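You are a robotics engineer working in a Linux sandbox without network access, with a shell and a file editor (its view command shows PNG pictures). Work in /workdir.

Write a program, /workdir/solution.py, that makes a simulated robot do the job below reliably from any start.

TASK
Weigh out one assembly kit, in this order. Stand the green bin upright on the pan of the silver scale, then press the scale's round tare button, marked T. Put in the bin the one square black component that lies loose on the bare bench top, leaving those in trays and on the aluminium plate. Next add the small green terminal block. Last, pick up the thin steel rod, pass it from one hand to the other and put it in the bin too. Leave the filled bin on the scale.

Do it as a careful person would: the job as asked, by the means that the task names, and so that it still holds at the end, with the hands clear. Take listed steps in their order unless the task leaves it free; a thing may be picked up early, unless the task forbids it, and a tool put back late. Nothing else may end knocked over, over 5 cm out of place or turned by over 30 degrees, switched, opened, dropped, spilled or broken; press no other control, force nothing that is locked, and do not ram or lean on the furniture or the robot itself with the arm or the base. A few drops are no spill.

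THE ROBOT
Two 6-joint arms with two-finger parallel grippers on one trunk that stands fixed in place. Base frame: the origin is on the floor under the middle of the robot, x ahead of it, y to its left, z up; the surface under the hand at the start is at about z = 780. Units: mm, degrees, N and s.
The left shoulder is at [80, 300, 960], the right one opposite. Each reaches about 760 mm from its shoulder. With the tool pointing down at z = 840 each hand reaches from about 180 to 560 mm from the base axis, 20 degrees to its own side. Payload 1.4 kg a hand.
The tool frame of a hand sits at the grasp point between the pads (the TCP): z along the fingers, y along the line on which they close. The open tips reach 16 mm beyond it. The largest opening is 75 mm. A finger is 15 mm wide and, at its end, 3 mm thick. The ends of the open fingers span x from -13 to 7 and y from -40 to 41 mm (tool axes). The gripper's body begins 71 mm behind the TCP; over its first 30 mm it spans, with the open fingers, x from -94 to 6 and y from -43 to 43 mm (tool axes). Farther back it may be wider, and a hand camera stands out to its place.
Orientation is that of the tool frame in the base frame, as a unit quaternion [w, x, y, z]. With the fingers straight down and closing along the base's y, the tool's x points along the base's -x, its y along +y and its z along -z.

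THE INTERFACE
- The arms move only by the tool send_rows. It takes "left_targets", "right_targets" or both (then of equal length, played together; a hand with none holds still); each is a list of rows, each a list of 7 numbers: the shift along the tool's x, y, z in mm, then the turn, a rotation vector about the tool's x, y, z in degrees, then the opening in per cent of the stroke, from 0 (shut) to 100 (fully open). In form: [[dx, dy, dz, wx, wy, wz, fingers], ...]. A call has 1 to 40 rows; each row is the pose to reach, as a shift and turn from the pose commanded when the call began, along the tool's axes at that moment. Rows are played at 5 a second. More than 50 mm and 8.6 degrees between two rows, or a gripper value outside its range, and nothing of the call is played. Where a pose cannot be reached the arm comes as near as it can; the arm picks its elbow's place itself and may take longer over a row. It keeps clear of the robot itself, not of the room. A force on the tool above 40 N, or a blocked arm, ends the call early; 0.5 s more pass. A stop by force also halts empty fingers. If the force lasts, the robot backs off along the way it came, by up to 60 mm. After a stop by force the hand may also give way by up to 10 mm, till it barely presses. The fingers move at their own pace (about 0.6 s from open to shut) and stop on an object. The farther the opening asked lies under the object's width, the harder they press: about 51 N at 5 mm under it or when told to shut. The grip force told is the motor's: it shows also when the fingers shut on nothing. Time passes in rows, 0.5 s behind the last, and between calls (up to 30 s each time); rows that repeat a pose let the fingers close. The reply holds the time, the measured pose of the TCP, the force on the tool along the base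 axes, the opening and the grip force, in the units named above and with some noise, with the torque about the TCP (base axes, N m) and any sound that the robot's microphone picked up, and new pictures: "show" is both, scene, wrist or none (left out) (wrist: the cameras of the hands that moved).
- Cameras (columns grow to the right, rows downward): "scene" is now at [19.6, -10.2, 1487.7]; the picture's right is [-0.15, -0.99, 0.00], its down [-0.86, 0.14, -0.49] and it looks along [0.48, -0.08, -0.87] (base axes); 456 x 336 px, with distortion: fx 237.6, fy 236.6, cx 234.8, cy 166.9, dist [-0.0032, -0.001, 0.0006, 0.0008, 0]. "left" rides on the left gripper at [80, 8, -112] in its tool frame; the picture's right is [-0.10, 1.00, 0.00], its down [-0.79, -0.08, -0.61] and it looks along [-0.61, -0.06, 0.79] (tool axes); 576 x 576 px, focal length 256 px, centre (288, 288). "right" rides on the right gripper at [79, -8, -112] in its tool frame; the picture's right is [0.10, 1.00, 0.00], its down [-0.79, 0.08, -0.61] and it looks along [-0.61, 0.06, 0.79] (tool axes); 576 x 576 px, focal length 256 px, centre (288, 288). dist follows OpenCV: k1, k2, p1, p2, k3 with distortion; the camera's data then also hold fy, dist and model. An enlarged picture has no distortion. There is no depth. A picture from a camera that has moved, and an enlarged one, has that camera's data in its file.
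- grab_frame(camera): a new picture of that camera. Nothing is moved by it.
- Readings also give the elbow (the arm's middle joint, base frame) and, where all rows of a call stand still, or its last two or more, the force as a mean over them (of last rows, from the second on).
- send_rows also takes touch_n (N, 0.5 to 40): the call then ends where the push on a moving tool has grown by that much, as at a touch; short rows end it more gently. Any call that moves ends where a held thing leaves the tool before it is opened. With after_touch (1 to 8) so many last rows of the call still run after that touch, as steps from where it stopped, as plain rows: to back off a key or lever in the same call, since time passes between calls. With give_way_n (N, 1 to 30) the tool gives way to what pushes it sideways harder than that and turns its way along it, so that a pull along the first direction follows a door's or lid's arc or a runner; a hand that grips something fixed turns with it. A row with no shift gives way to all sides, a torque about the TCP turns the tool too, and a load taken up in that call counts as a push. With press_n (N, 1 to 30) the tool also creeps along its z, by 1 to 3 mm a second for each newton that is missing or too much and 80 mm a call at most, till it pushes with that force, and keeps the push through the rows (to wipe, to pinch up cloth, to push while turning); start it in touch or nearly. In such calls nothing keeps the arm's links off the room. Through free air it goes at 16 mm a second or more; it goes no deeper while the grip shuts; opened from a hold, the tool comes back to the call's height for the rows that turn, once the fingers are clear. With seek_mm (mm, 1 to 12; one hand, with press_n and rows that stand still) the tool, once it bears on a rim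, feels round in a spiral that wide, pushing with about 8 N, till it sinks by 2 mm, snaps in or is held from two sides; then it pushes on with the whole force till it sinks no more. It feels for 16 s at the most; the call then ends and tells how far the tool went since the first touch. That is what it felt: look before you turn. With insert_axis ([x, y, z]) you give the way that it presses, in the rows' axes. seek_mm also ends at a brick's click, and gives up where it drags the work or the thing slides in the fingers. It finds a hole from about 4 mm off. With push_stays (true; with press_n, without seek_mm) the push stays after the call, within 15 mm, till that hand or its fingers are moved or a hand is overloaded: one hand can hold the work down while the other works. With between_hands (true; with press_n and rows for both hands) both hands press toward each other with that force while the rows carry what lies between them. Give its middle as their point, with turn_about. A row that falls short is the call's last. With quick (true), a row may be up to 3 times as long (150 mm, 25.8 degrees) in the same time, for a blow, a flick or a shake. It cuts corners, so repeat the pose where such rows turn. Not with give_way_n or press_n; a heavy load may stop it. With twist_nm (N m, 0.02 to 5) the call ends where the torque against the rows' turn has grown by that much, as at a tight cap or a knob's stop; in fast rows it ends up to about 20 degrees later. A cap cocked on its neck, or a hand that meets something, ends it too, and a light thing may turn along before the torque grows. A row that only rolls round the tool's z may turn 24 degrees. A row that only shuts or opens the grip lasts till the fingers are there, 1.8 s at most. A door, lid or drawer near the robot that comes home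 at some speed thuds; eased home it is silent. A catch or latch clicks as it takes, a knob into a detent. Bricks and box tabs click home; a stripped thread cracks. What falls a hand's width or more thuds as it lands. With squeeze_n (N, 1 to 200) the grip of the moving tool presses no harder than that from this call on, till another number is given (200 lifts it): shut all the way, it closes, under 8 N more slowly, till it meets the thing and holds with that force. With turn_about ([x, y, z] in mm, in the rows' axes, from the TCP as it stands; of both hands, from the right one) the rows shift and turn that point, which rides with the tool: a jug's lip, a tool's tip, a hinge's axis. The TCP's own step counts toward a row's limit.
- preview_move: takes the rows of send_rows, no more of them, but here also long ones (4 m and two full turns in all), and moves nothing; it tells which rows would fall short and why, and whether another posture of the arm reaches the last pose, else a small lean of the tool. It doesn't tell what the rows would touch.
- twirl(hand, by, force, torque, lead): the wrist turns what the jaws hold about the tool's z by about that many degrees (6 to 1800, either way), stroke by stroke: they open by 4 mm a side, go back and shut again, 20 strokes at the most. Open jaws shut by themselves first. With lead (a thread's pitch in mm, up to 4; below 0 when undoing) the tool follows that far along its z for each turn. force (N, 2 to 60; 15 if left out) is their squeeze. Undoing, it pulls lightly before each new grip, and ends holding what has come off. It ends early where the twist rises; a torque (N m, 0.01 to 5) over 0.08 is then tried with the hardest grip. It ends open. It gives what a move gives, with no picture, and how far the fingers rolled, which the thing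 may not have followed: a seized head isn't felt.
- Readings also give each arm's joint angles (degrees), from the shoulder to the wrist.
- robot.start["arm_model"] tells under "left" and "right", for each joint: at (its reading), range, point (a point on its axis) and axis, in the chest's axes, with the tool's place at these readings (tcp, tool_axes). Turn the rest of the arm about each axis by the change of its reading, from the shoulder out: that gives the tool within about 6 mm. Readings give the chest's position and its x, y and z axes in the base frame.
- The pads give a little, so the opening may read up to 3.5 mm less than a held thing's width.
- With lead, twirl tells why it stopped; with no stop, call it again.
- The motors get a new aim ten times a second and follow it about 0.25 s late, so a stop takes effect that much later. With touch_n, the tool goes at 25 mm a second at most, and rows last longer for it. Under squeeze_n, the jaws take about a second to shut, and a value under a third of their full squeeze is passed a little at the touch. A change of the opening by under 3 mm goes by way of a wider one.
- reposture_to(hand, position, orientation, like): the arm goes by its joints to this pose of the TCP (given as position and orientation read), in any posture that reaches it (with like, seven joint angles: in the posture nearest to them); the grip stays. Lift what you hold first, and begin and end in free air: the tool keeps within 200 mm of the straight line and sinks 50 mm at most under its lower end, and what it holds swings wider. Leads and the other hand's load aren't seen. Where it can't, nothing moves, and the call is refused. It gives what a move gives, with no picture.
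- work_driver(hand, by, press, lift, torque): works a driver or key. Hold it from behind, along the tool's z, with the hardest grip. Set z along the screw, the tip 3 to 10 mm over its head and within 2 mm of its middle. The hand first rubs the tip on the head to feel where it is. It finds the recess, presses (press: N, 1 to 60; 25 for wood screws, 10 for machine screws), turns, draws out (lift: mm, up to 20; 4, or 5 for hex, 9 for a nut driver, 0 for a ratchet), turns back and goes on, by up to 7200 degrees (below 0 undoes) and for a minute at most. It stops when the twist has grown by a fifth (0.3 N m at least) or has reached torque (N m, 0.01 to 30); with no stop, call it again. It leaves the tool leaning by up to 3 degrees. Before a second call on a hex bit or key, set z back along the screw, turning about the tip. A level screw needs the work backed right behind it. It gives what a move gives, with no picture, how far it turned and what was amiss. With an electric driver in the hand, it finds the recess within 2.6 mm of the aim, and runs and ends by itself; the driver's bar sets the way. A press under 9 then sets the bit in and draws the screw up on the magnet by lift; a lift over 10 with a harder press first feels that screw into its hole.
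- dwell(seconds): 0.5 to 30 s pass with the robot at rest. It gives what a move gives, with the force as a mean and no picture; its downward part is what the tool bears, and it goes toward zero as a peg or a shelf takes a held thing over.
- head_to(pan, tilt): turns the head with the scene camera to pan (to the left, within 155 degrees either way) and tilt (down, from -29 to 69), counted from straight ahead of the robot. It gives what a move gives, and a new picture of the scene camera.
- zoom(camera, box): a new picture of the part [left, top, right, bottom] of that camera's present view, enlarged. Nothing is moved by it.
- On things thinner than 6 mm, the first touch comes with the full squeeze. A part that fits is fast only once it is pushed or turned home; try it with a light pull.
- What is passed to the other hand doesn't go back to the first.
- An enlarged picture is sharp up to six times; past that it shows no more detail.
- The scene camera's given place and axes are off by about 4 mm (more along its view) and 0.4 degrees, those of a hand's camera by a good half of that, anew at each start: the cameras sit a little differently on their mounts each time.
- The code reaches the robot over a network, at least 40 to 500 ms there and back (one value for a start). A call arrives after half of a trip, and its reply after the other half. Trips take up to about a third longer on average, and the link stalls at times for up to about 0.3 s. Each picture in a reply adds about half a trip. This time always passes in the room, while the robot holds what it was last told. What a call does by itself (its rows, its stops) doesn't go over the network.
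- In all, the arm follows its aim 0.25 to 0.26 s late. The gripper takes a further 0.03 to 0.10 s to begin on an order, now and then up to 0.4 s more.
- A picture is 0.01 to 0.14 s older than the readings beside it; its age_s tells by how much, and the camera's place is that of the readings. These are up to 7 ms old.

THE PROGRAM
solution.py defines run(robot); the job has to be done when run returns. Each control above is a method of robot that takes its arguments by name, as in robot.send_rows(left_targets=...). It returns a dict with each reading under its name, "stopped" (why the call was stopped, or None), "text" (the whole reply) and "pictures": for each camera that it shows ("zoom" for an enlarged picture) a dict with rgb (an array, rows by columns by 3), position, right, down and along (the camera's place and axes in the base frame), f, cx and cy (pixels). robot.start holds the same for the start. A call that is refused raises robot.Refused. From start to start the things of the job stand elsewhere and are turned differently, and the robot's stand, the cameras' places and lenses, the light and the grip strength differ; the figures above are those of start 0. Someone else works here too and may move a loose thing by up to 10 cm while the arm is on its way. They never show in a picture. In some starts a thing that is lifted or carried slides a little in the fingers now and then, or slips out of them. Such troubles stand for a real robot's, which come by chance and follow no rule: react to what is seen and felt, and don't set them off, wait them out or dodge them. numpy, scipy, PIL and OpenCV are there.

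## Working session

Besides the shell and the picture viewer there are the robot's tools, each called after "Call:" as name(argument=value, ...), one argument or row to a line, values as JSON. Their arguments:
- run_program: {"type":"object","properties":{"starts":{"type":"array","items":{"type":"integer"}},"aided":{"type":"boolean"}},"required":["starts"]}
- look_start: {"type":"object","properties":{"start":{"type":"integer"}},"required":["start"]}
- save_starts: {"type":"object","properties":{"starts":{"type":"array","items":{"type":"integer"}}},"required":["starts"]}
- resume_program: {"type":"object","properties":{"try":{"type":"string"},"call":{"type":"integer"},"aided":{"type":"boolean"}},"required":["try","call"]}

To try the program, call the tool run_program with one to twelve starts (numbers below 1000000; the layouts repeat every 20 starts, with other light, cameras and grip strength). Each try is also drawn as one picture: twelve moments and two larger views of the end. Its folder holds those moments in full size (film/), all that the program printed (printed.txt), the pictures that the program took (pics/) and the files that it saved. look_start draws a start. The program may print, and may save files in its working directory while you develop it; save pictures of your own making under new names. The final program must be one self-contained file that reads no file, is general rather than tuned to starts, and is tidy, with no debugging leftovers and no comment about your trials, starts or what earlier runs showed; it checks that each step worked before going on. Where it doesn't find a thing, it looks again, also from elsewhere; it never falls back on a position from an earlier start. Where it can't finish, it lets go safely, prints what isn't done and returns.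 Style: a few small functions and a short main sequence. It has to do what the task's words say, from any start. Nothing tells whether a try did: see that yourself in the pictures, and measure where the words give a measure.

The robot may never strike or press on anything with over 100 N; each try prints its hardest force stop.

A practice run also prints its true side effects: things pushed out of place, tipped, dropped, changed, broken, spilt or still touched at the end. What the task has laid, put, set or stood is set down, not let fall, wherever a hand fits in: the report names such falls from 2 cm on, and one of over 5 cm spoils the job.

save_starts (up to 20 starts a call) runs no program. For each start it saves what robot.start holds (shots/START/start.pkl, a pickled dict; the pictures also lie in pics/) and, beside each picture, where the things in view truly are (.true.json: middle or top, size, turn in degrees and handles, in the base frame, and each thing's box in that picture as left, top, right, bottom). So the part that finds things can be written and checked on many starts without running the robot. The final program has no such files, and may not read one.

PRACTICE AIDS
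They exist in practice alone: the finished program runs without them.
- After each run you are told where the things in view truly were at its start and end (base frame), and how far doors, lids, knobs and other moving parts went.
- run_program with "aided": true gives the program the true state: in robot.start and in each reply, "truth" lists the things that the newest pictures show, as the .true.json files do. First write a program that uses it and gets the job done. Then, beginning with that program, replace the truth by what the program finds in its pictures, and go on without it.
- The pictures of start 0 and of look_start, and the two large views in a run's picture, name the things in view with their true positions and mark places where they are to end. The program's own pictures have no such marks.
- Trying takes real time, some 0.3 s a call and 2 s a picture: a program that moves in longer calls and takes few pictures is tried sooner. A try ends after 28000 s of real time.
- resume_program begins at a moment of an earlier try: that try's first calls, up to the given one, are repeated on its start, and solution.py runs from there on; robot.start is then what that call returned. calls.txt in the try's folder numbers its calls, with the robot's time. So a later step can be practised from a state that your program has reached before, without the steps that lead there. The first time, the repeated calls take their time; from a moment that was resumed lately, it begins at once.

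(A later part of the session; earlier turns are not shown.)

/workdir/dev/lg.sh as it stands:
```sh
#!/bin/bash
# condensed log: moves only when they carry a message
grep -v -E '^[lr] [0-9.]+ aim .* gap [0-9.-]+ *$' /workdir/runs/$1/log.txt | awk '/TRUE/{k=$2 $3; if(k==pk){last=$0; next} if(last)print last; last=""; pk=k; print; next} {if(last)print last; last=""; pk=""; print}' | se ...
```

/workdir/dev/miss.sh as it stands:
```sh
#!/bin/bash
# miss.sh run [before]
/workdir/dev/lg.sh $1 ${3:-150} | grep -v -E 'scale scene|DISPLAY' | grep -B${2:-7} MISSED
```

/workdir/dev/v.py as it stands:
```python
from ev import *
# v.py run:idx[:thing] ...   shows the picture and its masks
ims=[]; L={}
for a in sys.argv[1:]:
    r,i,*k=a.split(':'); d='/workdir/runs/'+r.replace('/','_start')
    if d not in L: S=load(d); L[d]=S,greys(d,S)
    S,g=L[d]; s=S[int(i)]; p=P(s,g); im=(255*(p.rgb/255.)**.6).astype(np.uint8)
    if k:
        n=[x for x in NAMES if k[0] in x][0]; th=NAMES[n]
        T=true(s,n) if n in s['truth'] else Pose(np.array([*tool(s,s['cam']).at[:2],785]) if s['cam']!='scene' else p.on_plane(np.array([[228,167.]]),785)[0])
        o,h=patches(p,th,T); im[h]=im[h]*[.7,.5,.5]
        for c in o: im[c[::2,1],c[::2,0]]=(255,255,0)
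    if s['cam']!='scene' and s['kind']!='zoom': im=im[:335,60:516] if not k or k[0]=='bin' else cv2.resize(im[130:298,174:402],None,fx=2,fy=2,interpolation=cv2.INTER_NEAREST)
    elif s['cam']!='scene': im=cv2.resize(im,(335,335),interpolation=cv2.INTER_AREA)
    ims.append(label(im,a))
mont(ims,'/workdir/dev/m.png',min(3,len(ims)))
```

Call:
run_program(
  starts=[20,21,23,24,25,26,27,28,30,36,45,65],
  aided=true,
)

```text
start 20: the program ran to its end; ended at 235 s after 245 calls; force stops 0; side effects: none; picture: runs/010_start20/film.png
truly, at the start (base frame, mm): good bin middle [400.0, 150.0, 810.0], turned -90.0 degrees; parts scale pan top [438.0, -50.0, 798.0], turned -90.0 degrees; parts scale tare button middle [334.0, -105.0, 799.0], slid to -0.0 (shut 0.0, open 2.0); finished component middle [260.0, 110.0, 783.0], turned -90.0 degrees; terminal block middle [470.0, -210.0, 787.0], turned -90.0 degrees; steel rod middle [310.0, -220.0, 783.0], turned -90.0 degrees; parts scale middle [420.0, -50.0, 789.0], turned -90.0 degrees; reject bin middle [610.0, 340.0, 810.0], turned -90.0 degrees; batch card middle [485.0, -335.0, 780.0], turned -87.0 degrees
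truly, at the end (base frame, mm): good bin middle [441.0, -45.0, 828.0], turned -91.0 degrees; parts scale pan top [438.0, -50.0, 798.0], turned -90.0 degrees; parts scale tare button middle [334.0, -105.0, 799.0], slid to -0.0 (shut 0.0, open 2.0); finished component middle [402.0, -42.0, 805.0], turned -90.0 degrees; terminal block middle [467.0, -50.0, 809.0], turned -90.0 degrees; steel rod middle [443.0, -45.0, 816.0], turned 3.0 degrees; batch card middle [485.0, -335.0, 780.0], turned -87.0 degrees; finished component middle [565.0, -541.0, 790.0], turned -89.0 degrees; upper front blister tray middle [586.0, -541.0, 805.0], turned -90.0 degrees; finished component middle [608.0, -475.0, 807.0], turned -89.0 degrees; blister tray middle [586.0, -541.0, 788.0], turned -90.0 degrees; finished component middle [608.0, -541.0, 807.0], turned -88.0 degrees; reject bin middle [610.0, 340.0, 810.0], turned -90.0 degrees; finished component middle [651.0, -475.0, 807.0], turned -90.0 degrees; finished component middle [651.0, -508.0, 807.0], turned -89.0 degrees; hex key middle [475.0, -740.0, 782.0], turned -75.0 degrees
truly, parts that move: parts scale tare button slides from 0 (shut) to 2 (open) mm: -0 at the start, -0 to 2 on the way, -0 at the end; first near bristle tips slides from 0 (shut) to 28 (open) mm: -0 at the start, -0 to -0 on the way, -0 at the end; first near bristle tuft turns from 0 (shut) to 50 (open) degrees: 0 at the start, 0 to 0 on the way, 0 at the end; first left bristle tuft turns from 0 (shut) to 50 (open) degrees: 0 at the start, 0 to 0 on the way, 0 at the end; first left bristle tips slides from 0 (shut) to 28 (open) mm: -0 at the start, -0 to -0 on the way, -0 at the end; second near bristle tips slides from 0 (shut) to 28 (open) mm: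 -0 at the start, -0 to -0 on the way, -0 at the end; second near bristle tuft turns from 0 (shut) to 50 (open) degrees: -0 at the start, -0 to -0 on the way, -0 at the end
The kit is weighed out.

start 21: the program ran to its end; ended at 287 s after 245 calls; force stops 0; side effects: none; picture: runs/010_start21/film.png
truly, at the start (base frame, mm): good bin middle [400.0, 150.0, 810.0], turned -90.0 degrees; parts scale pan top [438.0, -50.0, 798.0], turned -90.0 degrees; parts scale tare button middle [334.0, -105.0, 799.0], slid to -0.0 (shut 0.0, open 2.0); finished component middle [260.0, 110.0, 783.0], turned -90.0 degrees; terminal block middle [470.0, -210.0, 787.0], turned -90.0 degrees; steel rod middle [310.0, -220.0, 783.0], turned -90.0 degrees; parts scale middle [420.0, -50.0, 789.0], turned -90.0 degrees; batch card middle [485.0, -335.0, 780.0], turned -87.0 degrees; reject bin middle [610.0, 340.0, 810.0], turned -90.0 degrees
truly, at the end (base frame, mm): good bin middle [442.0, -41.0, 828.0], turned -90.0 degrees; parts scale pan top [438.0, -50.0, 798.0], turned -90.0 degrees; parts scale tare button middle [334.0, -105.0, 799.0], slid to -0.0 (shut 0.0, open 2.0); finished component middle [405.0, -38.0, 805.0], turned -91.0 degrees; terminal block middle [470.0, -44.0, 809.0], turned -90.0 degrees; steel rod middle [445.0, -41.0, 816.0], turned -29.0 degrees; batch card middle [485.0, -335.0, 780.0], turned -87.0 degrees; finished component middle [565.0, -541.0, 790.0], turned -89.0 degrees; upper front blister tray middle [586.0, -541.0, 805.0], turned -90.0 degrees; finished component middle [608.0, -475.0, 807.0], turned -89.0 degrees; blister tray middle [586.0, -541.0, 788.0], turned -90.0 degrees; reject bin middle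 [610.0, 340.0, 810.0], turned -90.0 degrees; finished component middle [608.0, -541.0, 807.0], turned -88.0 degrees; finished component middle [651.0, -475.0, 807.0], turned -90.0 degrees; finished component middle [651.0, -508.0, 807.0], turned -89.0 degrees; hex key middle [475.0, -740.0, 782.0], turned -75.0 degrees
truly, parts that move: parts scale tare button slides from 0 (shut) to 2 (open) mm: -0 at the start, -0 to 2 on the way, -0 at the end; first near bristle tuft turns from 0 (shut) to 50 (open) degrees: 0 at the start, 0 to 0 on the way, 0 at the end; first near bristle tips slides from 0 (shut) to 28 (open) mm: -0 at the start, -0 to -0 on the way, -0 at the end; first left bristle tuft turns from 0 (shut) to 50 (open) degrees: 0 at the start, 0 to 0 on the way, 0 at the end; first left bristle tips slides from 0 (shut) to 28 (open) mm: -0 at the start, -0 to -0 on the way, -0 at the end; second near bristle tips slides from 0 (shut) to 28 (open) mm: -0 at the start, -0 to -0 on the way, -0 at the end; second near bristle tuft turns from 0 (shut) to 50 (open) degrees: -0 at the start, -0 to -0 on the way, -0 at the end
The kit is weighed out.

start 23: the program ran to its end; ended at 263 s after 284 calls; force stops 0; side effects: none; picture: runs/010_start23/film.png
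truly, at the start (base frame, mm): good bin middle [450.0, 250.0, 810.0], turned -90.0 degrees; parts scale pan top [488.0, 50.0, 798.0], turned -90.0 degrees; parts scale tare button middle [384.0, -5.0, 799.0], slid to -0.0 (shut 0.0, open 2.0); finished component middle [310.0, 210.0, 783.0], turned -90.0 degrees; terminal block middle [520.0, -110.0, 787.0], turned -90.0 degrees; steel rod middle [360.0, -120.0, 783.0], turned -90.0 degrees; batch card middle [535.0, -235.0, 780.0], turned -87.0 degrees; finished component middle [658.0, -375.0, 807.0], turned -89.0 degrees; upper front blister tray middle [637.0, -441.0, 805.0], turned -90.0 degrees; blister tray middle [637.0, -441.0, 788.0], turned -90.0 degrees; finished component middle [701.0, -375.0, 807.0], turned -90.0 degrees; finished component middle [701.0, -408.0, 807.0], turned -89.0 degrees; finished component middle [744.0, -374.0, 807.0], turned -90.0 degrees; parts scale middle [470.0, 50.0, 789.0], turned -90.0 degrees; finished component middle [744.0, -407.0, 807.0], turned -89.0 degrees; second near bristle tuft middle [764.0, -238.0, 895.0], turned to -0.0 degrees (shut 0.0, open 50.0)
truly, at the end (base frame, mm): good bin middle [493.0, 56.0, 828.0], turned -91.0 degrees; parts scale pan top [488.0, 50.0, 798.0], turned -90.0 degrees; parts scale tare button middle [384.0, -5.0, 799.0], slid to -0.0 (shut 0.0, open 2.0); finished component middle [446.0, 35.0, 805.0], turned -95.0 degrees; terminal block middle [539.0, 69.0, 809.0], turned -27.0 degrees; steel rod middle [495.0, 54.0, 805.0], turned 56.0 degrees; hex key middle [525.0, -640.0, 782.0], turned -75.0 degrees; batch card middle [535.0, -235.0, 780.0], turned -87.0 degrees; finished component middle [615.0, -441.0, 790.0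], turned -89.0 degrees; upper front blister tray middle [637.0, -441.0, 805.0], turned -90.0 degrees; blister tray middle [637.0, -441.0, 788.0], turned -90.0 degrees; finished component middle [658.0, -441.0, 807.0], turned -88.0 degrees; reject bin middle [660.0, 440.0, 810.0], turned -90.0 degrees; finished component middle [658.0, -375.0, 807.0], turned -89.0 degrees
truly, parts that move: parts scale tare button slides from 0 (shut) to 2 (open) mm: -0 at the start, -0 to 2 on the way, -0 at the end; second near bristle tuft turns from 0 (shut) to 50 (open) degrees: -0 at the start, -0 to -0 on the way, -0 at the end; second near bristle tips slides from 0 (shut) to 28 (open) mm: -0 at the start, -0 to -0 on the way, -0 at the end; first near bristle tuft turns from 0 (shut) to 50 (open) degrees: 0 at the start, 0 to 0 on the way, 0 at the end; first left bristle tuft turns from 0 (shut) to 50 (open) degrees: 0 at the start, 0 to 0 on the way, 0 at the end; first near bristle tips slides from 0 (shut) to 28 (open) mm: -0 at the start, -0 to -0 on the way, -0 at the end; first left bristle tips slides from 0 (shut) to 28 (open) mm: -0 at the start, -0 to -0 on the way, -0 at the end
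The kit is weighed out.

start 24: the program ran to its end; ended at 286 s after 290 calls; force stops 0; side effects: none; picture: runs/010_start24/film.png
truly, at the start (base frame, mm): good bin middle [450.0, 250.0, 810.0], turned -90.0 degrees; parts scale pan top [488.0, 50.0, 798.0], turned -90.0 degrees; parts scale tare button middle [384.0, -5.0, 799.0], slid to -0.0 (shut 0.0, open 2.0); finished component middle [310.0, 210.0, 783.0], turned -90.0 degrees; terminal block middle [520.0, -110.0, 787.0], turned -90.0 degrees; steel rod middle [360.0, -120.0, 783.0], turned -90.0 degrees; batch card middle [535.0, -235.0, 780.0], turned -87.0 degrees; finished component middle [658.0, -375.0, 807.0], turned -89.0 degrees; upper front blister tray middle [637.0, -441.0, 805.0], turned -90.0 degrees; blister tray middle [637.0, -441.0, 788.0], turned -90.0 degrees; finished component middle [701.0, -375.0, 807.0], turned -90.0 degrees; finished component middle [701.0, -408.0, 807.0], turned -89.0 degrees; finished component middle [701.0, -408.0, 790.0], turned -92.0 degrees; finished component middle [744.0, -374.0, 807.0], turned -90.0 degrees; parts scale middle [470.0, 50.0, 789.0], turned -90.0 degrees; finished component middle [744.0, -407.0, 807.0], turned -89.0 degrees
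truly, at the end (base frame, mm): good bin middle [488.0, 49.0, 828.0], turned -90.0 degrees; parts scale pan top [488.0, 50.0, 798.0], turned -90.0 degrees; parts scale tare button middle [384.0, -5.0, 799.0], slid to -0.0 (shut 0.0, open 2.0); finished component middle [453.0, 41.0, 805.0], turned -94.0 degrees; terminal block middle [528.0, 56.0, 809.0], turned -42.0 degrees; steel rod middle [484.0, 47.0, 805.0], turned 61.0 degrees; batch card middle [535.0, -235.0, 780.0], turned -87.0 degrees; hex key middle [525.0, -640.0, 782.0], turned -75.0 degrees; finished component middle [615.0, -441.0, 790.0], turned -89.0 degrees; upper front blister tray middle [637.0, -441.0, 805.0], turned -90.0 degrees; blister tray middle [637.0, -441.0, 788.0], turned -90.0 degrees; finished component middle [658.0, -441.0, 807.0], turned -88.0 degrees; finished component middle [658.0, -375.0, 807.0], turned -89.0 degrees; reject bin middle [660.0, 440.0, 810.0], turned -90.0 degrees
truly, parts that move: parts scale tare button slides from 0 (shut) to 2 (open) mm: -0 at the start, -0 to 2 on the way, -0 at the end; second near bristle tuft turns from 0 (shut) to 50 (open) degrees: -0 at the start, -0 to -0 on the way, -0 at the end; second near bristle tips slides from 0 (shut) to 28 (open) mm: -0 at the start, -0 to -0 on the way, -0 at the end; first left bristle tuft turns from 0 (shut) to 50 (open) degrees: 0 at the start, 0 to 0 on the way, 0 at the end; first left bristle tips slides from 0 (shut) to 28 (open) mm: -0 at the start, -0 to -0 on the way, -0 at the end; first near bristle tuft turns from 0 (shut) to 50 (open) degrees: 0 at the start, 0 to 0 on the way, 0 at the end; first near bristle tips slides from 0 (shut) to 28 (open) mm: -0 at the start, -0 to -0 on the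 way, -0 at the end
The kit is weighed out.

start 25: the program ran to its end; ended at 259 s after 273 calls; force stops 0; side effects: none; picture: runs/010_start25/film.png
truly, at the start (base frame, mm): good bin middle [350.0, 100.0, 810.0], turned -90.0 degrees; parts scale pan top [388.0, -100.0, 798.0], turned -90.0 degrees; parts scale tare button middle [284.0, -155.0, 799.0], slid to -0.0 (shut 0.0, open 2.0); finished component middle [210.0, 60.0, 783.0], turned -90.0 degrees; terminal block middle [420.0, -260.0, 787.0], turned -90.0 degrees; steel rod middle [260.0, -270.0, 783.0], turned -90.0 degrees; parts scale middle [370.0, -100.0, 789.0], turned -90.0 degrees; reject bin middle [560.0, 290.0, 810.0], turned -90.0 degrees; batch card middle [435.0, -385.0, 780.0], turned -87.0 degrees; first left bristle tips middle [683.0, -331.0, 928.0], slid to -0.0 (shut 0.0, open 28.0); first near bristle tuft middle [664.0, -356.0, 895.0], turned to 0.0 degrees (shut 0.0, open 50.0)
truly, at the end (base frame, mm): good bin middle [395.0, -106.0, 828.0], turned -90.0 degrees; parts scale pan top [388.0, -100.0, 798.0], turned -90.0 degrees; parts scale tare button middle [284.0, -155.0, 799.0], slid to -0.0 (shut 0.0, open 2.0); finished component middle [365.0, -125.0, 805.0], turned -86.0 degrees; terminal block middle [424.0, -106.0, 809.0], turned -90.0 degrees; steel rod middle [397.0, -105.0, 815.0], turned 8.0 degrees; batch card middle [435.0, -385.0, 780.0], turned -87.0 degrees; finished component middle [558.0, -525.0, 807.0], turned -89.0 degrees; finished component middle [515.0, -591.0, 790.0], turned -89.0 degrees; upper front blister tray middle [536.0, -591.0, 805.0], turned -90.0 degrees; blister tray middle [536.0, -591.0, 788.0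], turned -90.0 degrees; reject bin middle [560.0, 290.0, 810.0], turned -90.0 degrees; finished component middle [558.0, -591.0, 807.0], turned -88.0 degrees; finished component middle [601.0, -525.0, 807.0], turned -90.0 degrees; parts scale middle [370.0, -100.0, 789.0], turned -90.0 degrees; finished component middle [601.0, -558.0, 807.0], turned -89.0 degrees
truly, parts that move: parts scale tare button slides from 0 (shut) to 2 (open) mm: -0 at the start, -0 to 2 on the way, -0 at the end; first left bristle tips slides from 0 (shut) to 28 (open) mm: -0 at the start, -0 to -0 on the way, -0 at the end; first near bristle tuft turns from 0 (shut) to 50 (open) degrees: 0 at the start, 0 to 0 on the way, 0 at the end; bench power switch turns from 0 (shut) to 90 (open) degrees: 90 at the start, 90 to 90 on the way, 90 at the end; first left bristle tuft turns from 0 (shut) to 50 (open) degrees: 0 at the start, 0 to 0 on the way, 0 at the end; first near bristle tips slides from 0 (shut) to 28 (open) mm: -0 at the start, -0 to -0 on the way, -0 at the end; second near bristle tips slides from 0 (shut) to 28 (open) mm: -0 at the start, -0 to -0 on the way, -0 at the end; second near bristle tuft turns from 0 (shut) to 50 (open) degrees: -0 at the start, -0 to -0 on the way, -0 at the end
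Trying again: the right hand does not see its target where it was.
The kit is weighed out.

start 26: the program ran to its end; ended at 326 s after 263 calls; force stops 0; side effects: none; picture: runs/010_start26/film.png
truly, at the start (base frame, mm): good bin middle [450.0, 200.0, 810.0], turned -90.0 degrees; parts scale pan top [488.0, 0.0, 798.0], turned -90.0 degrees; parts scale tare button middle [384.0, -55.0, 799.0], slid to -0.0 (shut 0.0, open 2.0); finished component middle [310.0, 160.0, 783.0], turned -90.0 degrees; terminal block middle [520.0, -160.0, 787.0], turned -90.0 degrees; steel rod middle [360.0, -170.0, 783.0], turned -90.0 degrees; batch card middle [535.0, -285.0, 780.0], turned -87.0 degrees; finished component middle [615.0, -491.0, 790.0], turned -89.0 degrees; upper front blister tray middle [637.0, -491.0, 805.0], turned -90.0 degrees; blister tray middle [637.0, -491.0, 788.0], turned -90.0 degrees; parts scale middle [470.0, 0.0, 789.0], turned -90.0 degrees; finished component middle [701.0, -425.0, 807.0], turned -90.0 degrees; second near bristle tuft middle [764.0, -288.0, 895.0], turned to -0.0 degrees (shut 0.0, open 50.0); first near bristle tuft middle [764.0, -256.0, 895.0], turned to 0.0 degrees (shut 0.0, open 50.0); second near bristle tips middle [764.0, -288.0, 927.0], slid to -0.0 (shut 0.0, open 28.0); first near bristle tips middle [764.0, -256.0, 927.0], slid to -0.0 (shut 0.0, open 28.0)
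truly, at the end (base frame, mm): good bin middle [491.0, 3.0, 828.0], turned -90.0 degrees; parts scale pan top [488.0, 0.0, 798.0], turned -90.0 degrees; parts scale tare button middle [384.0, -55.0, 799.0], slid to -0.0 (shut 0.0, open 2.0); finished component middle [452.0, 2.0, 805.0], turned -95.0 degrees; terminal block middle [532.0, 1.0, 807.0], turned -90.0 degrees; steel rod middle [495.0, 4.0, 812.0], turned 0.0 degrees; batch card middle [535.0, -285.0, 780.0], turned -87.0 degrees; finished component middle [615.0, -491.0, 790.0], turned -89.0 degrees; upper front blister tray middle [637.0, -491.0, 805.0], turned -90.0 degrees; hex key middle [525.0, -690.0, 782.0], turned -75.0 degrees; blister tray middle [637.0, -491.0, 788.0], turned -90.0 degrees; finished component middle [658.0, -425.0, 807.0], turned -89.0 degrees; finished component middle [658.0, -491.0, 807.0], turned -88.0 degrees; reject bin middle [660.0, 390.0, 810.0], turned -90.0 degrees
truly, parts that move: parts scale tare button slides from 0 (shut) to 2 (open) mm: -0 at the start, -0 to 2 on the way, -0 at the end; second near bristle tuft turns from 0 (shut) to 50 (open) degrees: -0 at the start, -0 to -0 on the way, -0 at the end; first near bristle tuft turns from 0 (shut) to 50 (open) degrees: 0 at the start, 0 to 0 on the way, 0 at the end; second near bristle tips slides from 0 (shut) to 28 (open) mm: -0 at the start, -0 to -0 on the way, -0 at the end; first near bristle tips slides from 0 (shut) to 28 (open) mm: -0 at the start, -0 to -0 on the way, -0 at the end; first left bristle tips slides from 0 (shut) to 28 (open) mm: -0 at the start, -0 to -0 on the way, -0 at the end; first left bristle tuft turns from 0 (shut) to 50 (open) degrees: 0 at the start, 0 to 0 on the way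, 0 at the end
The kit is weighed out.

start 27: the program ran to its end; ended at 275 s after 289 calls; force stops 0; side effects: none; picture: runs/010_start27/film.png
truly, at the start (base frame, mm): good bin middle [500.0, 150.0, 810.0], turned -90.0 degrees; parts scale pan top [538.0, -50.0, 798.0], turned -90.0 degrees; parts scale tare button middle [434.0, -105.0, 799.0], slid to -0.0 (shut 0.0, open 2.0); finished component middle [360.0, 110.0, 783.0], turned -90.0 degrees; terminal block middle [570.0, -210.0, 787.0], turned -90.0 degrees; steel rod middle [410.0, -220.0, 783.0], turned -90.0 degrees; parts scale middle [520.0, -50.0, 789.0], turned -90.0 degrees; batch card middle [585.0, -335.0, 780.0], turned -87.0 degrees
truly, at the end (base frame, mm): good bin middle [538.0, -51.0, 828.0], turned -91.0 degrees; parts scale pan top [538.0, -50.0, 798.0], turned -90.0 degrees; parts scale tare button middle [434.0, -105.0, 799.0], slid to -0.0 (shut 0.0, open 2.0); finished component middle [525.0, -67.0, 805.0], turned -88.0 degrees; terminal block middle [590.0, -45.0, 807.0], turned -90.0 degrees; steel rod middle [539.0, -42.0, 805.0], turned -117.0 degrees; batch card middle [585.0, -335.0, 780.0], turned -87.0 degrees
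truly, parts that move: parts scale tare button slides from 0 (shut) to 2 (open) mm: -0 at the start, -0 to 1.3 on the way, -0 at the end; first near bristle tips slides from 0 (shut) to 28 (open) mm: -0 at the start, -0 to -0 on the way, -0 at the end; first near bristle tuft turns from 0 (shut) to 50 (open) degrees: 0 at the start, 0 to 0 on the way, 0 at the end; first left bristle tips slides from 0 (shut) to 28 (open) mm: -0 at the start, -0 to -0 on the way, -0 at the end; first left bristle tuft turns from 0 (shut) to 50 (open) degrees: 0 at the start, 0 to 0 on the way, 0 at the end; second near bristle tips slides from 0 (shut) to 28 (open) mm: -0 at the start, -0 to -0 on the way, -0 at the end; second near bristle tuft turns from 0 (shut) to 50 (open) degrees: -0 at the start, -0 to -0 on the way, -0 at the end
Trying again: the left hand does not see its target where it was.
The kit is weighed out.

start 28: the program ran to its end; ended at 361 s after 383 calls; force stops 0; side effects: none; picture: runs/010_start28/film.png
truly, at the start (base frame, mm): good bin middle [500.0, 200.0, 810.0], turned -90.0 degrees; parts scale pan top [538.0, 0.0, 798.0], turned -90.0 degrees; parts scale tare button middle [434.0, -55.0, 799.0], slid to -0.0 (shut 0.0, open 2.0); finished component middle [360.0, 160.0, 783.0], turned -90.0 degrees; terminal block middle [570.0, -160.0, 787.0], turned -90.0 degrees; steel rod middle [410.0, -170.0, 783.0], turned -90.0 degrees; batch card middle [585.0, -285.0, 780.0], turned -87.0 degrees; parts scale middle [520.0, 0.0, 789.0], turned -90.0 degrees; upper front blister tray middle [687.0, -491.0, 805.0], turned -90.0 degrees; blister tray middle [687.0, -491.0, 788.0], turned -90.0 degrees; second near bristle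 tuft middle [814.0, -288.0, 895.0], turned to -0.0 degrees (shut 0.0, open 50.0); first near bristle tuft middle [814.0, -256.0, 895.0], turned to 0.0 degrees (shut 0.0, open 50.0); second near bristle tips middle [814.0, -288.0, 927.0], slid to -0.0 (shut 0.0, open 28.0); first near bristle tips middle [814.0, -256.0, 927.0], slid to -0.0 (shut 0.0, open 28.0); finished component middle [751.0, -524.0, 807.0], turned -91.0 degrees; first left bristle tuft middle [833.0, -231.0, 896.0], turned to 0.0 degrees (shut 0.0, open 50.0)
truly, at the end (base frame, mm): good bin middle [546.0, -6.0, 828.0], turned -90.0 degrees; parts scale pan top [538.0, 0.0, 798.0], turned -90.0 degrees; parts scale tare button middle [434.0, -55.0, 799.0], slid to -0.0 (shut 0.0, open 2.0); finished component middle [529.0, -26.0, 805.0], turned -89.0 degrees; terminal block middle [573.0, 10.0, 809.0], turned -28.0 degrees; steel rod middle [548.0, -8.0, 805.0], turned 60.0 degrees; batch card middle [585.0, -285.0, 780.0], turned -87.0 degrees
truly, parts that move: parts scale tare button slides from 0 (shut) to 2 (open) mm: -0 at the start, -0 to 2 on the way, -0 at the end; second near bristle tuft turns from 0 (shut) to 50 (open) degrees: -0 at the start, -0 to -0 on the way, -0 at the end; first near bristle tuft turns from 0 (shut) to 50 (open) degrees: 0 at the start, 0 to 0 on the way, 0 at the end; second near bristle tips slides from 0 (shut) to 28 (open) mm: -0 at the start, -0 to -0 on the way, -0 at the end; first near bristle tips slides from 0 (shut) to 28 (open) mm: -0 at the start, -0 to -0 on the way, -0 at the end; first left bristle tuft turns from 0 (shut) to 50 (open) degrees: 0 at the start, 0 to 0 on the way, 0 at the end; first left bristle tips slides from 0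 (shut) to 28 (open) mm: -0 at the start, -0 to -0 on the way, -0 at the end
Trying again: the right hand does not see its target where it was.
Trying again: the right hand does not see its target where it was.
Trying again: the terminal block is not between the fingers.
Trying again: the terminal block is not between the fingers.
The kit is weighed out.

start 30: the program ran to its end; ended at 287 s after 254 calls; force stops 0; side effects: none; picture: runs/010_start30/film.png
truly, at the start (base frame, mm): good bin middle [450.0, 100.0, 810.0], turned -90.0 degrees; parts scale pan top [488.0, -100.0, 798.0], turned -90.0 degrees; parts scale tare button middle [384.0, -155.0, 799.0], slid to -0.0 (shut 0.0, open 2.0); finished component middle [310.0, 60.0, 783.0], turned -90.0 degrees; terminal block middle [520.0, -260.0, 787.0], turned -90.0 degrees; steel rod middle [360.0, -270.0, 783.0], turned -90.0 degrees; parts scale middle [470.0, -100.0, 789.0], turned -90.0 degrees; batch card middle [535.0, -385.0, 780.0], turned -87.0 degrees; reject bin middle [660.0, 290.0, 810.0], turned -90.0 degrees
truly, at the end (base frame, mm): good bin middle [493.0, -101.0, 828.0], turned -90.0 degrees; parts scale pan top [488.0, -100.0, 798.0], turned -90.0 degrees; parts scale tare button middle [384.0, -155.0, 799.0], slid to -0.0 (shut 0.0, open 2.0); finished component middle [474.0, -118.0, 805.0], turned -86.0 degrees; terminal block middle [523.0, -100.0, 809.0], turned -94.0 degrees; steel rod middle [496.0, -91.0, 815.0], turned -93.0 degrees; batch card middle [535.0, -385.0, 780.0], turned -87.0 degrees; finished component middle [615.0, -591.0, 790.0], turned -89.0 degrees; parts scale middle [470.0, -100.0, 789.0], turned -90.0 degrees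; finished component middle [658.0, -525.0, 807.0], turned -89.0 degrees; upper front blister tray middle [636.0, -591.0, 805.0], turned -90.0 degrees
truly, parts that move: parts scale tare button slides from 0 (shut) to 2 (open) mm: -0 at the start, -0 to 2 on the way, -0 at the end; first near bristle tuft turns from 0 (shut) to 50 (open) degrees: 0 at the start, 0 to 0 on the way, 0 at the end; first left bristle tuft turns from 0 (shut) to 50 (open) degrees: 0 at the start, 0 to 0 on the way, 0 at the end; first near bristle tips slides from 0 (shut) to 28 (open) mm: -0 at the start, -0 to -0 on the way, -0 at the end; first left bristle tips slides from 0 (shut) to 28 (open) mm: -0 at the start, -0 to -0 on the way, -0 at the end; second near bristle tips slides from 0 (shut) to 28 (open) mm: -0 at the start, -0 to -0 on the way, -0 at the end; second near bristle tuft turns from 0 (shut) to 50 (open) degrees: -0 at the start, -0 to -0 on the way, -0 at the end
The kit is weighed out.

start 36: the program ran to its end; ended at 335 s after 325 calls; force stops 0; side effects: none; picture: runs/010_start36/film.png
truly, at the start (base frame, mm): good bin middle [500.0, 300.0, 810.0], turned -90.0 degrees; parts scale pan top [538.0, 100.0, 798.0], turned -90.0 degrees; parts scale tare button middle [434.0, 45.0, 799.0], slid to -0.0 (shut 0.0, open 2.0); finished component middle [360.0, 260.0, 783.0], turned -90.0 degrees; terminal block middle [570.0, -60.0, 787.0], turned -90.0 degrees; steel rod middle [410.0, -70.0, 783.0], turned -90.0 degrees; batch card middle [585.0, -185.0, 780.0], turned -87.0 degrees; finished component middle [665.0, -391.0, 790.0], turned -89.0 degrees; upper front blister tray middle [687.0, -391.0, 805.0], turned -90.0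 degrees; blister tray middle [687.0, -391.0, 788.0], turned -90.0 degrees; finished component middle [708.0, -325.0, 807.0], turned -89.0 degrees; finished component middle [708.0, -391.0, 807.0], turned -88.0 degrees; hex key middle [575.0, -590.0, 782.0], turned -75.0 degrees; finished component middle [751.0, -325.0, 807.0], turned -90.0 degrees; finished component middle [751.0, -358.0, 807.0], turned -89.0 degrees; finished component middle [794.0, -324.0, 807.0], turned -90.0 degrees
truly, at the end (base frame, mm): good bin middle [548.0, 103.0, 828.0], turned -90.0 degrees; parts scale pan top [538.0, 100.0, 798.0], turned -90.0 degrees; parts scale tare button middle [434.0, 45.0, 799.0], slid to -0.0 (shut 0.0, open 2.0); finished component middle [508.0, 105.0, 805.0], turned -92.0 degrees; terminal block middle [572.0, 120.0, 809.0], turned -29.0 degrees; steel rod middle [546.0, 106.0, 805.0], turned -121.0 degrees; hex key middle [575.0, -590.0, 782.0], turned -75.0 degrees; finished component middle [665.0, -391.0, 790.0], turned -89.0 degrees
truly, parts that move: parts scale tare button slides from 0 (shut) to 2 (open) mm: -0 at the start, -0 to 2 on the way, -0 at the end; first near bristle tuft turns from 0 (shut) to 50 (open) degrees: 0 at the start, 0 to 0 on the way, 0 at the end; first near bristle tips slides from 0 (shut) to 28 (open) mm: -0 at the start, -0 to -0 on the way, -0 at the end; first left bristle tuft turns from 0 (shut) to 50 (open) degrees: 0 at the start, 0 to 0 on the way, 0 at the end; first left bristle tips slides from 0 (shut) to 28 (open) mm: -0 at the start, -0 to -0 on the way, -0 at the end; second near bristle tips slides from 0 (shut) to 28 (open) mm: -0 at the start, -0 to -0 on the way, -0 at the end; second near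 bristle tuft turns from 0 (shut) to 50 (open) degrees: -0 at the start, -0 to -0 on the way, -0 at the end
The kit is weighed out.

start 45: the program ran to its end; ended at 260 s after 237 calls; force stops 0; side effects: none; picture: runs/010_start45/film.png
truly, at the start (base frame, mm): good bin middle [350.0, 100.0, 810.0], turned -90.0 degrees; parts scale pan top [388.0, -100.0, 798.0], turned -90.0 degrees; parts scale tare button middle [284.0, -155.0, 799.0], slid to -0.0 (shut 0.0, open 2.0); finished component middle [210.0, 60.0, 783.0], turned -90.0 degrees; terminal block middle [420.0, -260.0, 787.0], turned -90.0 degrees; steel rod middle [260.0, -270.0, 783.0], turned -90.0 degrees; parts scale middle [370.0, -100.0, 789.0], turned -90.0 degrees; reject bin middle [560.0, 290.0, 810.0], turned -90.0 degrees; batch card middle [435.0, -385.0, 780.0], turned -87.0 degrees
truly, at the end (base frame, mm): good bin middle [395.0, -100.0, 828.0], turned -90.0 degrees; parts scale pan top [388.0, -100.0, 798.0], turned -90.0 degrees; parts scale tare button middle [284.0, -155.0, 799.0], slid to -0.0 (shut 0.0, open 2.0); finished component middle [360.0, -103.0, 805.0], turned -90.0 degrees; terminal block middle [416.0, -101.0, 809.0], turned -90.0 degrees; steel rod middle [393.0, -104.0, 816.0], turned 9.0 degrees; batch card middle [435.0, -385.0, 780.0], turned -87.0 degrees; finished component middle [558.0, -525.0, 807.0], turned -89.0 degrees; finished component middle [515.0, -591.0, 790.0], turned -89.0 degrees; upper front blister tray middle [536.0, -591.0, 805.0], turned -90.0 degrees; blister tray middle [536.0, -591.0, 788.0], turned -90.0 degrees; reject bin middle [560.0, 290.0, 810.0], turned -90.0 degrees; finished component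 middle [558.0, -591.0, 807.0], turned -88.0 degrees; finished component middle [601.0, -525.0, 807.0], turned -90.0 degrees; parts scale middle [370.0, -100.0, 789.0], turned -90.0 degrees; second near bristle tips middle [664.0, -388.0, 927.0], slid to -0.0 (shut 0.0, open 28.0)
truly, parts that move: parts scale tare button slides from 0 (shut) to 2 (open) mm: -0 at the start, -0 to 2 on the way, -0 at the end; second near bristle tips slides from 0 (shut) to 28 (open) mm: -0 at the start, -0 to -0 on the way, -0 at the end; first near bristle tuft turns from 0 (shut) to 50 (open) degrees: 0 at the start, 0 to 0 on the way, 0 at the end; first near bristle tips slides from 0 (shut) to 28 (open) mm: -0 at the start, -0 to -0 on the way, -0 at the end; first left bristle tuft turns from 0 (shut) to 50 (open) degrees: 0 at the start, 0 to 0 on the way, 0 at the end; first left bristle tips slides from 0 (shut) to 28 (open) mm: -0 at the start, -0 to -0 on the way, -0 at the end; second near bristle tuft turns from 0 (shut) to 50 (open) degrees: -0 at the start, -0 to -0 on the way, -0 at the end
The kit is weighed out.

start 65: the program ran to its end; ended at 237 s after 252 calls; force stops 0; side effects: none; picture: runs/010_start65/film.png
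truly, at the start (base frame, mm): good bin middle [350.0, 100.0, 810.0], turned -90.0 degrees; parts scale pan top [388.0, -100.0, 798.0], turned -90.0 degrees; parts scale tare button middle [284.0, -155.0, 799.0], slid to -0.0 (shut 0.0, open 2.0); finished component middle [210.0, 60.0, 783.0], turned -90.0 degrees; terminal block middle [420.0, -260.0, 787.0], turned -90.0 degrees; steel rod middle [260.0, -270.0, 783.0], turned -90.0 degrees; parts scale middle [370.0, -100.0, 789.0], turned -90.0 degrees; batch card middle [435.0, -385.0, 780.0], turned -87.0 degrees; reject bin middle [560.0, 290.0, 810.0], turned -90.0 degrees; first near bristle tips middle [664.0, -356.0, 927.0], slid to -0.0 (shut 0.0, open 28.0); second near bristle tips middle [664.0, -388.0, 927.0], slid to -0.0 (shut 0.0, open 28.0); first near bristle tuft middle [664.0, -356.0, 895.0], turned to 0.0 degrees (shut 0.0, open 50.0); first left bristle tips middle [683.0, -331.0, 928.0], slid to -0.0 (shut 0.0, open 28.0); second near bristle tuft middle [664.0, -388.0, 895.0], turned to -0.0 degrees (shut 0.0, open 50.0); first left bristle tuft middle [683.0, -331.0, 896.0], turned to 0.0 degrees (shut 0.0, open 50.0); finished component middle [558.0, -525.0, 807.0], turned -89.0 degrees
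truly, at the end (base frame, mm): good bin middle [395.0, -98.0, 828.0], turned -90.0 degrees; parts scale pan top [388.0, -100.0, 798.0], turned -90.0 degrees; parts scale tare button middle [284.0, -155.0, 799.0], slid to -0.0 (shut 0.0, open 2.0); finished component middle [367.0, -99.0, 805.0], turned -80.0 degrees; terminal block middle [428.0, -104.0, 809.0], turned -87.0 degrees; steel rod middle [400.0, -99.0, 815.0], turned -98.0 degrees; batch card middle [435.0, -385.0, 780.0], turned -87.0 degrees; finished component middle [558.0, -525.0, 807.0], turned -89.0 degrees; finished component middle [515.0, -591.0, 790.0], turned -89.0 degrees; upper front blister tray middle [536.0, -591.0, 805.0], turned -90.0 degrees; blister tray middle [536.0, -591.0, 788.0], turned -90.0 degrees; reject bin middle [560.0, 290.0, 810.0], turned -90.0 degrees; finished component middle [558.0, -591.0, 807.0], turned -88.0 degrees; finished component middle [601.0, -525.0, 807.0], turned -90.0 degrees; parts scale middle [370.0, -100.0, 789.0], turned -90.0 degrees; finished component middle [601.0, -558.0, 807.0], turned -89.0 degrees
truly, parts that move: parts scale tare button slides from 0 (shut) to 2 (open) mm: -0 at the start, -0 to 2 on the way, -0 at the end; first near bristle tips slides from 0 (shut) to 28 (open) mm: -0 at the start, -0 to -0 on the way, -0 at the end; second near bristle tips slides from 0 (shut) to 28 (open) mm: -0 at the start, -0 to -0 on the way, -0 at the end; first near bristle tuft turns from 0 (shut) to 50 (open) degrees: 0 at the start, 0 to 0 on the way, 0 at the end; first left bristle tips slides from 0 (shut) to 28 (open) mm: -0 at the start, -0 to -0 on the way, -0 at the end; second near bristle tuft turns from 0 (shut) to 50 (open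) degrees: -0 at the start, -0 to -0 on the way, -0 at the end; first left bristle tuft turns from 0 (shut) to 50 (open) degrees: 0 at the start, 0 to 0 on the way, 0 at the end
The kit is weighed out.
```

```bash
cd /workdir; dev/miss.sh 010_start28 8 130; dev/miss.sh 010_start25 4; dev/miss.sh 010_start27 4;  awk '/STEP tare/,/LOWERED/' runs/010_start27/log.txt | grep -v PIC| cut -c1-140 | sed -n '8,18p'
```

```text
 TRUE parts scale tare button [434.0 -55.0 799.0] None None
STEP tare
STEP weigh_in add_part black component
 #18 LOC green bin scene [569.5 -5.6 810. ] -0.2 d [15.4 -0.2 0. ] m0.96 c17
 #19 LOC green bin scene [554.2 -5.4 828. ] -0.3 d [-15.3 0.2 0. ] m0.99 c5
 #21 LOC black component scene [580.2 -163.6 783. ] 42.5 d [180.2 16.4 0. ] m0.75 c50
 #22 LOC black component scene [580.7 -163.7 783. ] 43.5 d [0.5 -0.1 0. ] m0.76 c86
 #23 LOC black component right None
MISSED the right hand does not see its target where it was
STEP weigh_in add_part black component
 #26 LOC green bin scene [569.5 -5.6 810. ] -0.2 d [15.3 -0.2 0. ] m0.96 c17
 #27 LOC green bin scene [554.2 -5.4 828. ] -0.2 d [-15.3 0.2 0. ] m0.99 c5
 #29 LOC black component scene [580.2 -163.6 783. ] 42.7 d [-0.5 0.1 0. ] m0.75 c62
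 #30 LOC black component scene [580.7 -163.7 783. ] 43.9 d [0.5 -0.1 0. ] m0.75 c84
 #31 LOC black component right None
MISSED the right hand does not see its target where it was
--
 #62 LOC terminal block right [568.4 -154.9 790.7] -93.2 d [-6. -1.3 0. ] m0.86 c12
 OFF 5.51
 LOWERED 2 [1.2 -0.8 11.4]
 #63 LOC terminal block right [559.8 -155.5 799.5] -94.1 d [-8.6 -0.6 -0. ] m0.73 c8
 OFF 9.18
 LOWERED 2 [1.7 0.8 11.8]
 #64 LOC terminal block right None
 OFF inf
MISSED the terminal block is not between the fingers
--
 #74 LOC terminal block right [568.8 -155.7 790.8] -94.0 d [-6.3 -1.5 0. ] m0.85 c11
 OFF 5.69
 LOWERED 2 [1.6 0.1 10.4]
 #75 LOC terminal block right [560.8 -154.9 799.2] -94.7 d [-8.1 0.8 -0. ] m0.73 c8
 OFF 9.15
 LOWERED 2 [3.2 1.7 11. ]
 #76 LOC terminal block right None
 OFF inf
MISSED the terminal block is not between the fingers
 TRUE good bin [407.0 108.0 810.0] -90.0 0
 TRUE good bin [425.0 110.0 810.0] -90.0 0
 #5 LOC rim [393.1 109.4 812.8] 3.2 [-0.3 1.9] d [45.8 15.6 2.8] [64 65 131 131 132 136 157 161 164 170 180 188]
 #6 LOC rim [432.3 108.3 812.9] 2.4 [-0.4 2.2] d [39.3 -2. 0.1] [11 11 13 14 80 81 83 97 97 116 126 163]
MISSED the right hand does not see its target where it was
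 #6 LOC green bin scene [490.9 150.1 810. ] 0.5 d [0.8 -0.3 -0. ] m0.99 c4
 TRUE good bin [530.0 192.0 810.0] -89.0 0
 TRUE good bin [556.0 228.0 810.0] -89.0 0
 #7 LOC rim [487.9 144.7 818.6] -5.7 [0.1 -10.1] d [-3.1 -5.5 8.6] [97 101 104 104 126 131 136 139 151 166 171 173]
MISSED the left hand does not see its target where it was
r 96.1 aim [428.3 -78.2 825.2] err [-2.3 -0.2  1.8] [ 0.1  0.  -0.1] F [-5.3 -4.5 -0.2] gap 0.0  
r 97.1 aim [433.1 -93.6 814.3] err [0.7 1.4 3.6] [ 0.1 -0.6 -0.3] F [-1.4 -0.7  0.9] gap 0.0  
r 97.9 aim [430.  -95.2 807.9] err [-0.7  0.4  3.2] [ 0.2 -0.5 -0.2] F [-5.7 -4.   1.8] gap 0.0  
r 98.7 aim [431.5 -94.2 803.9] err [-3.  -1.6  1.8] [-0.3  0.1 -0.3] F [-2.9 -2.9  0.7] gap 0.0  
r 99.4 aim [433.7 -92.1 799.9] err [-0.9  0.   4.5] [-0.  -0.2 -0.1] F [-1.3 -0.8  2.7] gap 0.0  
r 100.2 aim [433.7 -92.1 795.9] err [-0.7 -0.2  7.3] [-0.1 -0.3 -0.2] F [0.7 1.4 1.4] gap 0.0 ['heard: click'] 
   LOWERED 2 [2.3 1.4 2. ]
STEP tare
   DISPLAY 0.76
STEP weigh_in add_part black component
   LOC scale scene (array([512.8, -48.1, 789. ]), np.float64(0.5), array([0., 0.]), 'd', array([ 0.4,  0.1, -0. ]), 'm0.98 c9')
```

```bash
cd /workdir; awk '/PIC 61 /,/PIC 64 /' runs/010_start28/log.txt | grep -v PIC| cut -c1-120; dev/lg.sh 010_start28 130 | awk '/#76/,/SPOT/' | grep -v scene; cd dev; python3 v.py 010/28:22:component 010/28:62:block 010/28:63:block && echo ok
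```

```text
   LOC terminal block right (array([ 574.4, -153.6,  787. ]), np.float64(-93.7), array([-0., -0.]), 'd', array([-1.4,  0
r 158.9 aim [ 573.9 -154.6  809. ] err [0.3 0.8 2.5] [0.5 0.1 0.3] F [3.3 0.9 0.4] gap 59.9  
r 159.9 aim [ 574.1 -154.4  795.3] err [-1.   0.1  1. ] [0.3 0.5 0.2] F [-0.7 -1.3 -0.2] gap 59.9  
r 160.8 aim [ 575.4 -153.7  789.2] err [1.6 0.7 5.6] [ 0.5 -0.2  0.3] F [ 1.7 -0.1  1.9] gap 59.9  
r 161.6 aim [ 575.4 -153.7  785.2] err [1.8 0.8 6.8] [ 0.5 -0.4  0.3] F [ 7.3  1.7 -0.3] gap 59.9  
r 162.4 aim [ 572.7 -154.4  781.2] err [2.1 0.6 6. ] [ 0.4 -0.7  0.1] F [2.6 0.1 1.3] gap 59.9  
r 163.2 aim [ 572.4 -154.2  777.2] err [ 1.7 -0.   8.8] [ 0.4 -0.9  0. ] F [-6.2 -1.9  1.6] gap 59.9  
r 164.0 aim [ 572.4 -154.2  773.2] err [ 1.6  0.4 12.4] [ 0.4 -0.7  0.1] F [-12.6  -4.7   3.3] gap 59.9  
   LOWERED 2 [-0.5 -0.3  5.5]
r 164.9 aim [ 572.4 -154.2  778.2] err [1.5 0.3 7.9] [ 0.4 -0.7  0.1] F [-12.4  -4.1   0.4] gap 59.9  
   LOC terminal block right (array([ 568.4, -154.9,  790.7]), np.float64(-93.2), array([-0., -0.]), 'd', array([-6. , -1
   OFF 5.51
r 166.1 aim [ 573.9 -154.   805.7] err [-3.5 -0.9 -8.6] [-0.3  1.2 -0.1] F [ 6.3  1.7 -1.5] gap 59.9  
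r 166.9 aim [ 577.4 -153.1  814.3] err [-2.8 -1.1 -9.6] [-0.3  1.1 -0.2] F [10.5  2.9 -0.6] gap 59.9  
r 167.9 aim [ 571.2 -153.8  805.8] err [-1.8 -1.3 -5.7] [-0.4  0.9 -0.5] F [ 5.   1.1 -0.1] gap 59.9  
r 168.8 aim [ 570.3 -153.6  799.6] err [-0.4 -1.3 -4.7] [ 0.   0.4 -0.2] F [ 1.3  0.7 -0.2] gap 59.9  
r 169.7 aim [ 568.8 -153.6  795.6] err [-1.4 -1.1 -0.8] [-0.2  0.3  0.1] F [-10.7  -4.   -0.4] gap 59.9  
r 170.5 aim [ 568.8 -153.6  791.6] err [ 0.8 -2.1  3.5] [-0.  -0.1 -0.1] F [6.2 1.4 0.3] gap 59.9  
   LOWERED 2 [ 1.2 -0.8 11.4]
r 171.3 aim [ 568.8 -153.6  796.6] err [ 0.2 -1.3 -1.6] [-0.1 -0.  -0. ] F [-2.1 -1.2  0. ] gap 59.9  
   LOC terminal block right (array([ 559.8, -155.5,  799.5]), np.float64(-94.1), array([0., 0.]), 'd', array([-8.6, -0.6
   OFF 9.18
r 172.6 aim [ 569.  -154.9  814.6] err [ -3.9  -1.4 -12.1] [-0.2  1.2  0.1] F [-5.5 -1.7 -2.6] gap 59.9  
r 173.6 aim [ 572.9 -153.5  826.6] err [-2.4 -1.1 -9.5] [-0.2  1.3  0.1] F [-0.9  0.  -2.2] gap 59.9  
r 174.4 aim [ 571.4 -153.8  824.1] err [-2.  -0.9 -7.6] [-0.2  0.8  0.1] F [9.4 2.9 0.9] gap 59.9  
r 175.4 aim [ 561.8 -154.6  814.1] err [-2.  -1.6 -7.5] [-0.4  1.1  0.2] F [ 7.7  2.  -0.9] gap 59.9  
r 176.2 aim [ 561.8 -153.8  809.1] err [-2.6 -1.2 -6.1] [-0.3  0.8  0.1] F [ 5.8  1.4 -0.3] gap 59.9  
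r 177.1 aim [ 562.4 -154.3  805.1] err [-1.5 -0.4 -0.3] [-0.   0.2  0.1] F [ 3.  -0.1 -0.4] gap 59.9  
r 177.9 aim [ 562.4 -154.3  801.1] err [-1.  -0.3  3.3] [ 0.   0.1 -0. ] F [0.3 0.1 0.6] gap 59.9  
   LOWERED 2 [ 1.7  0.8 11.8]
r 178.8 aim [ 562.4 -154.3  806.1] err [-1.5 -0.5 -1.4] [ 0.   0.2 -0. ] F [-5.1 -2.1 -0.4] gap 59.9  
 #76 LOC terminal block right None
 OFF inf
MISSED the terminal block is not between the fingers
STEP weigh_in add_part terminal block
 #81 DISPLAY 1.0
 #84 LOC terminal block right [576.2 -153.4 787. ] -94.1 d [-2.6 9.5 0. ] m0.91 c17
 #85 LOC terminal block right [575.2 -154. 787. ] -93.5 d [-0.9 -0.6 0. ] m0.88 c21
 LOWERED 2 [2.7 0.4 6. ]
 #86 LOC terminal block right [568.7 -155.2 791.2] -94.0 d [-6.6 -1.1 0. ] m0.85 c13
 OFF 9.26
 LOWERED 2 [-1. -0. 1.6]
 #87 LOC terminal block right [568. -154.9 791.2] -94.2 d [-0.7 0.3 0. ] m0.83 c11
 OFF 0.37
 TRUE terminal block [571.0 -157.0 787.0] -91.0 0
 SPOT Spotx=24 y=8 lift=7 yaw=np.int6460 pitch=35 roll=-10
ok
```

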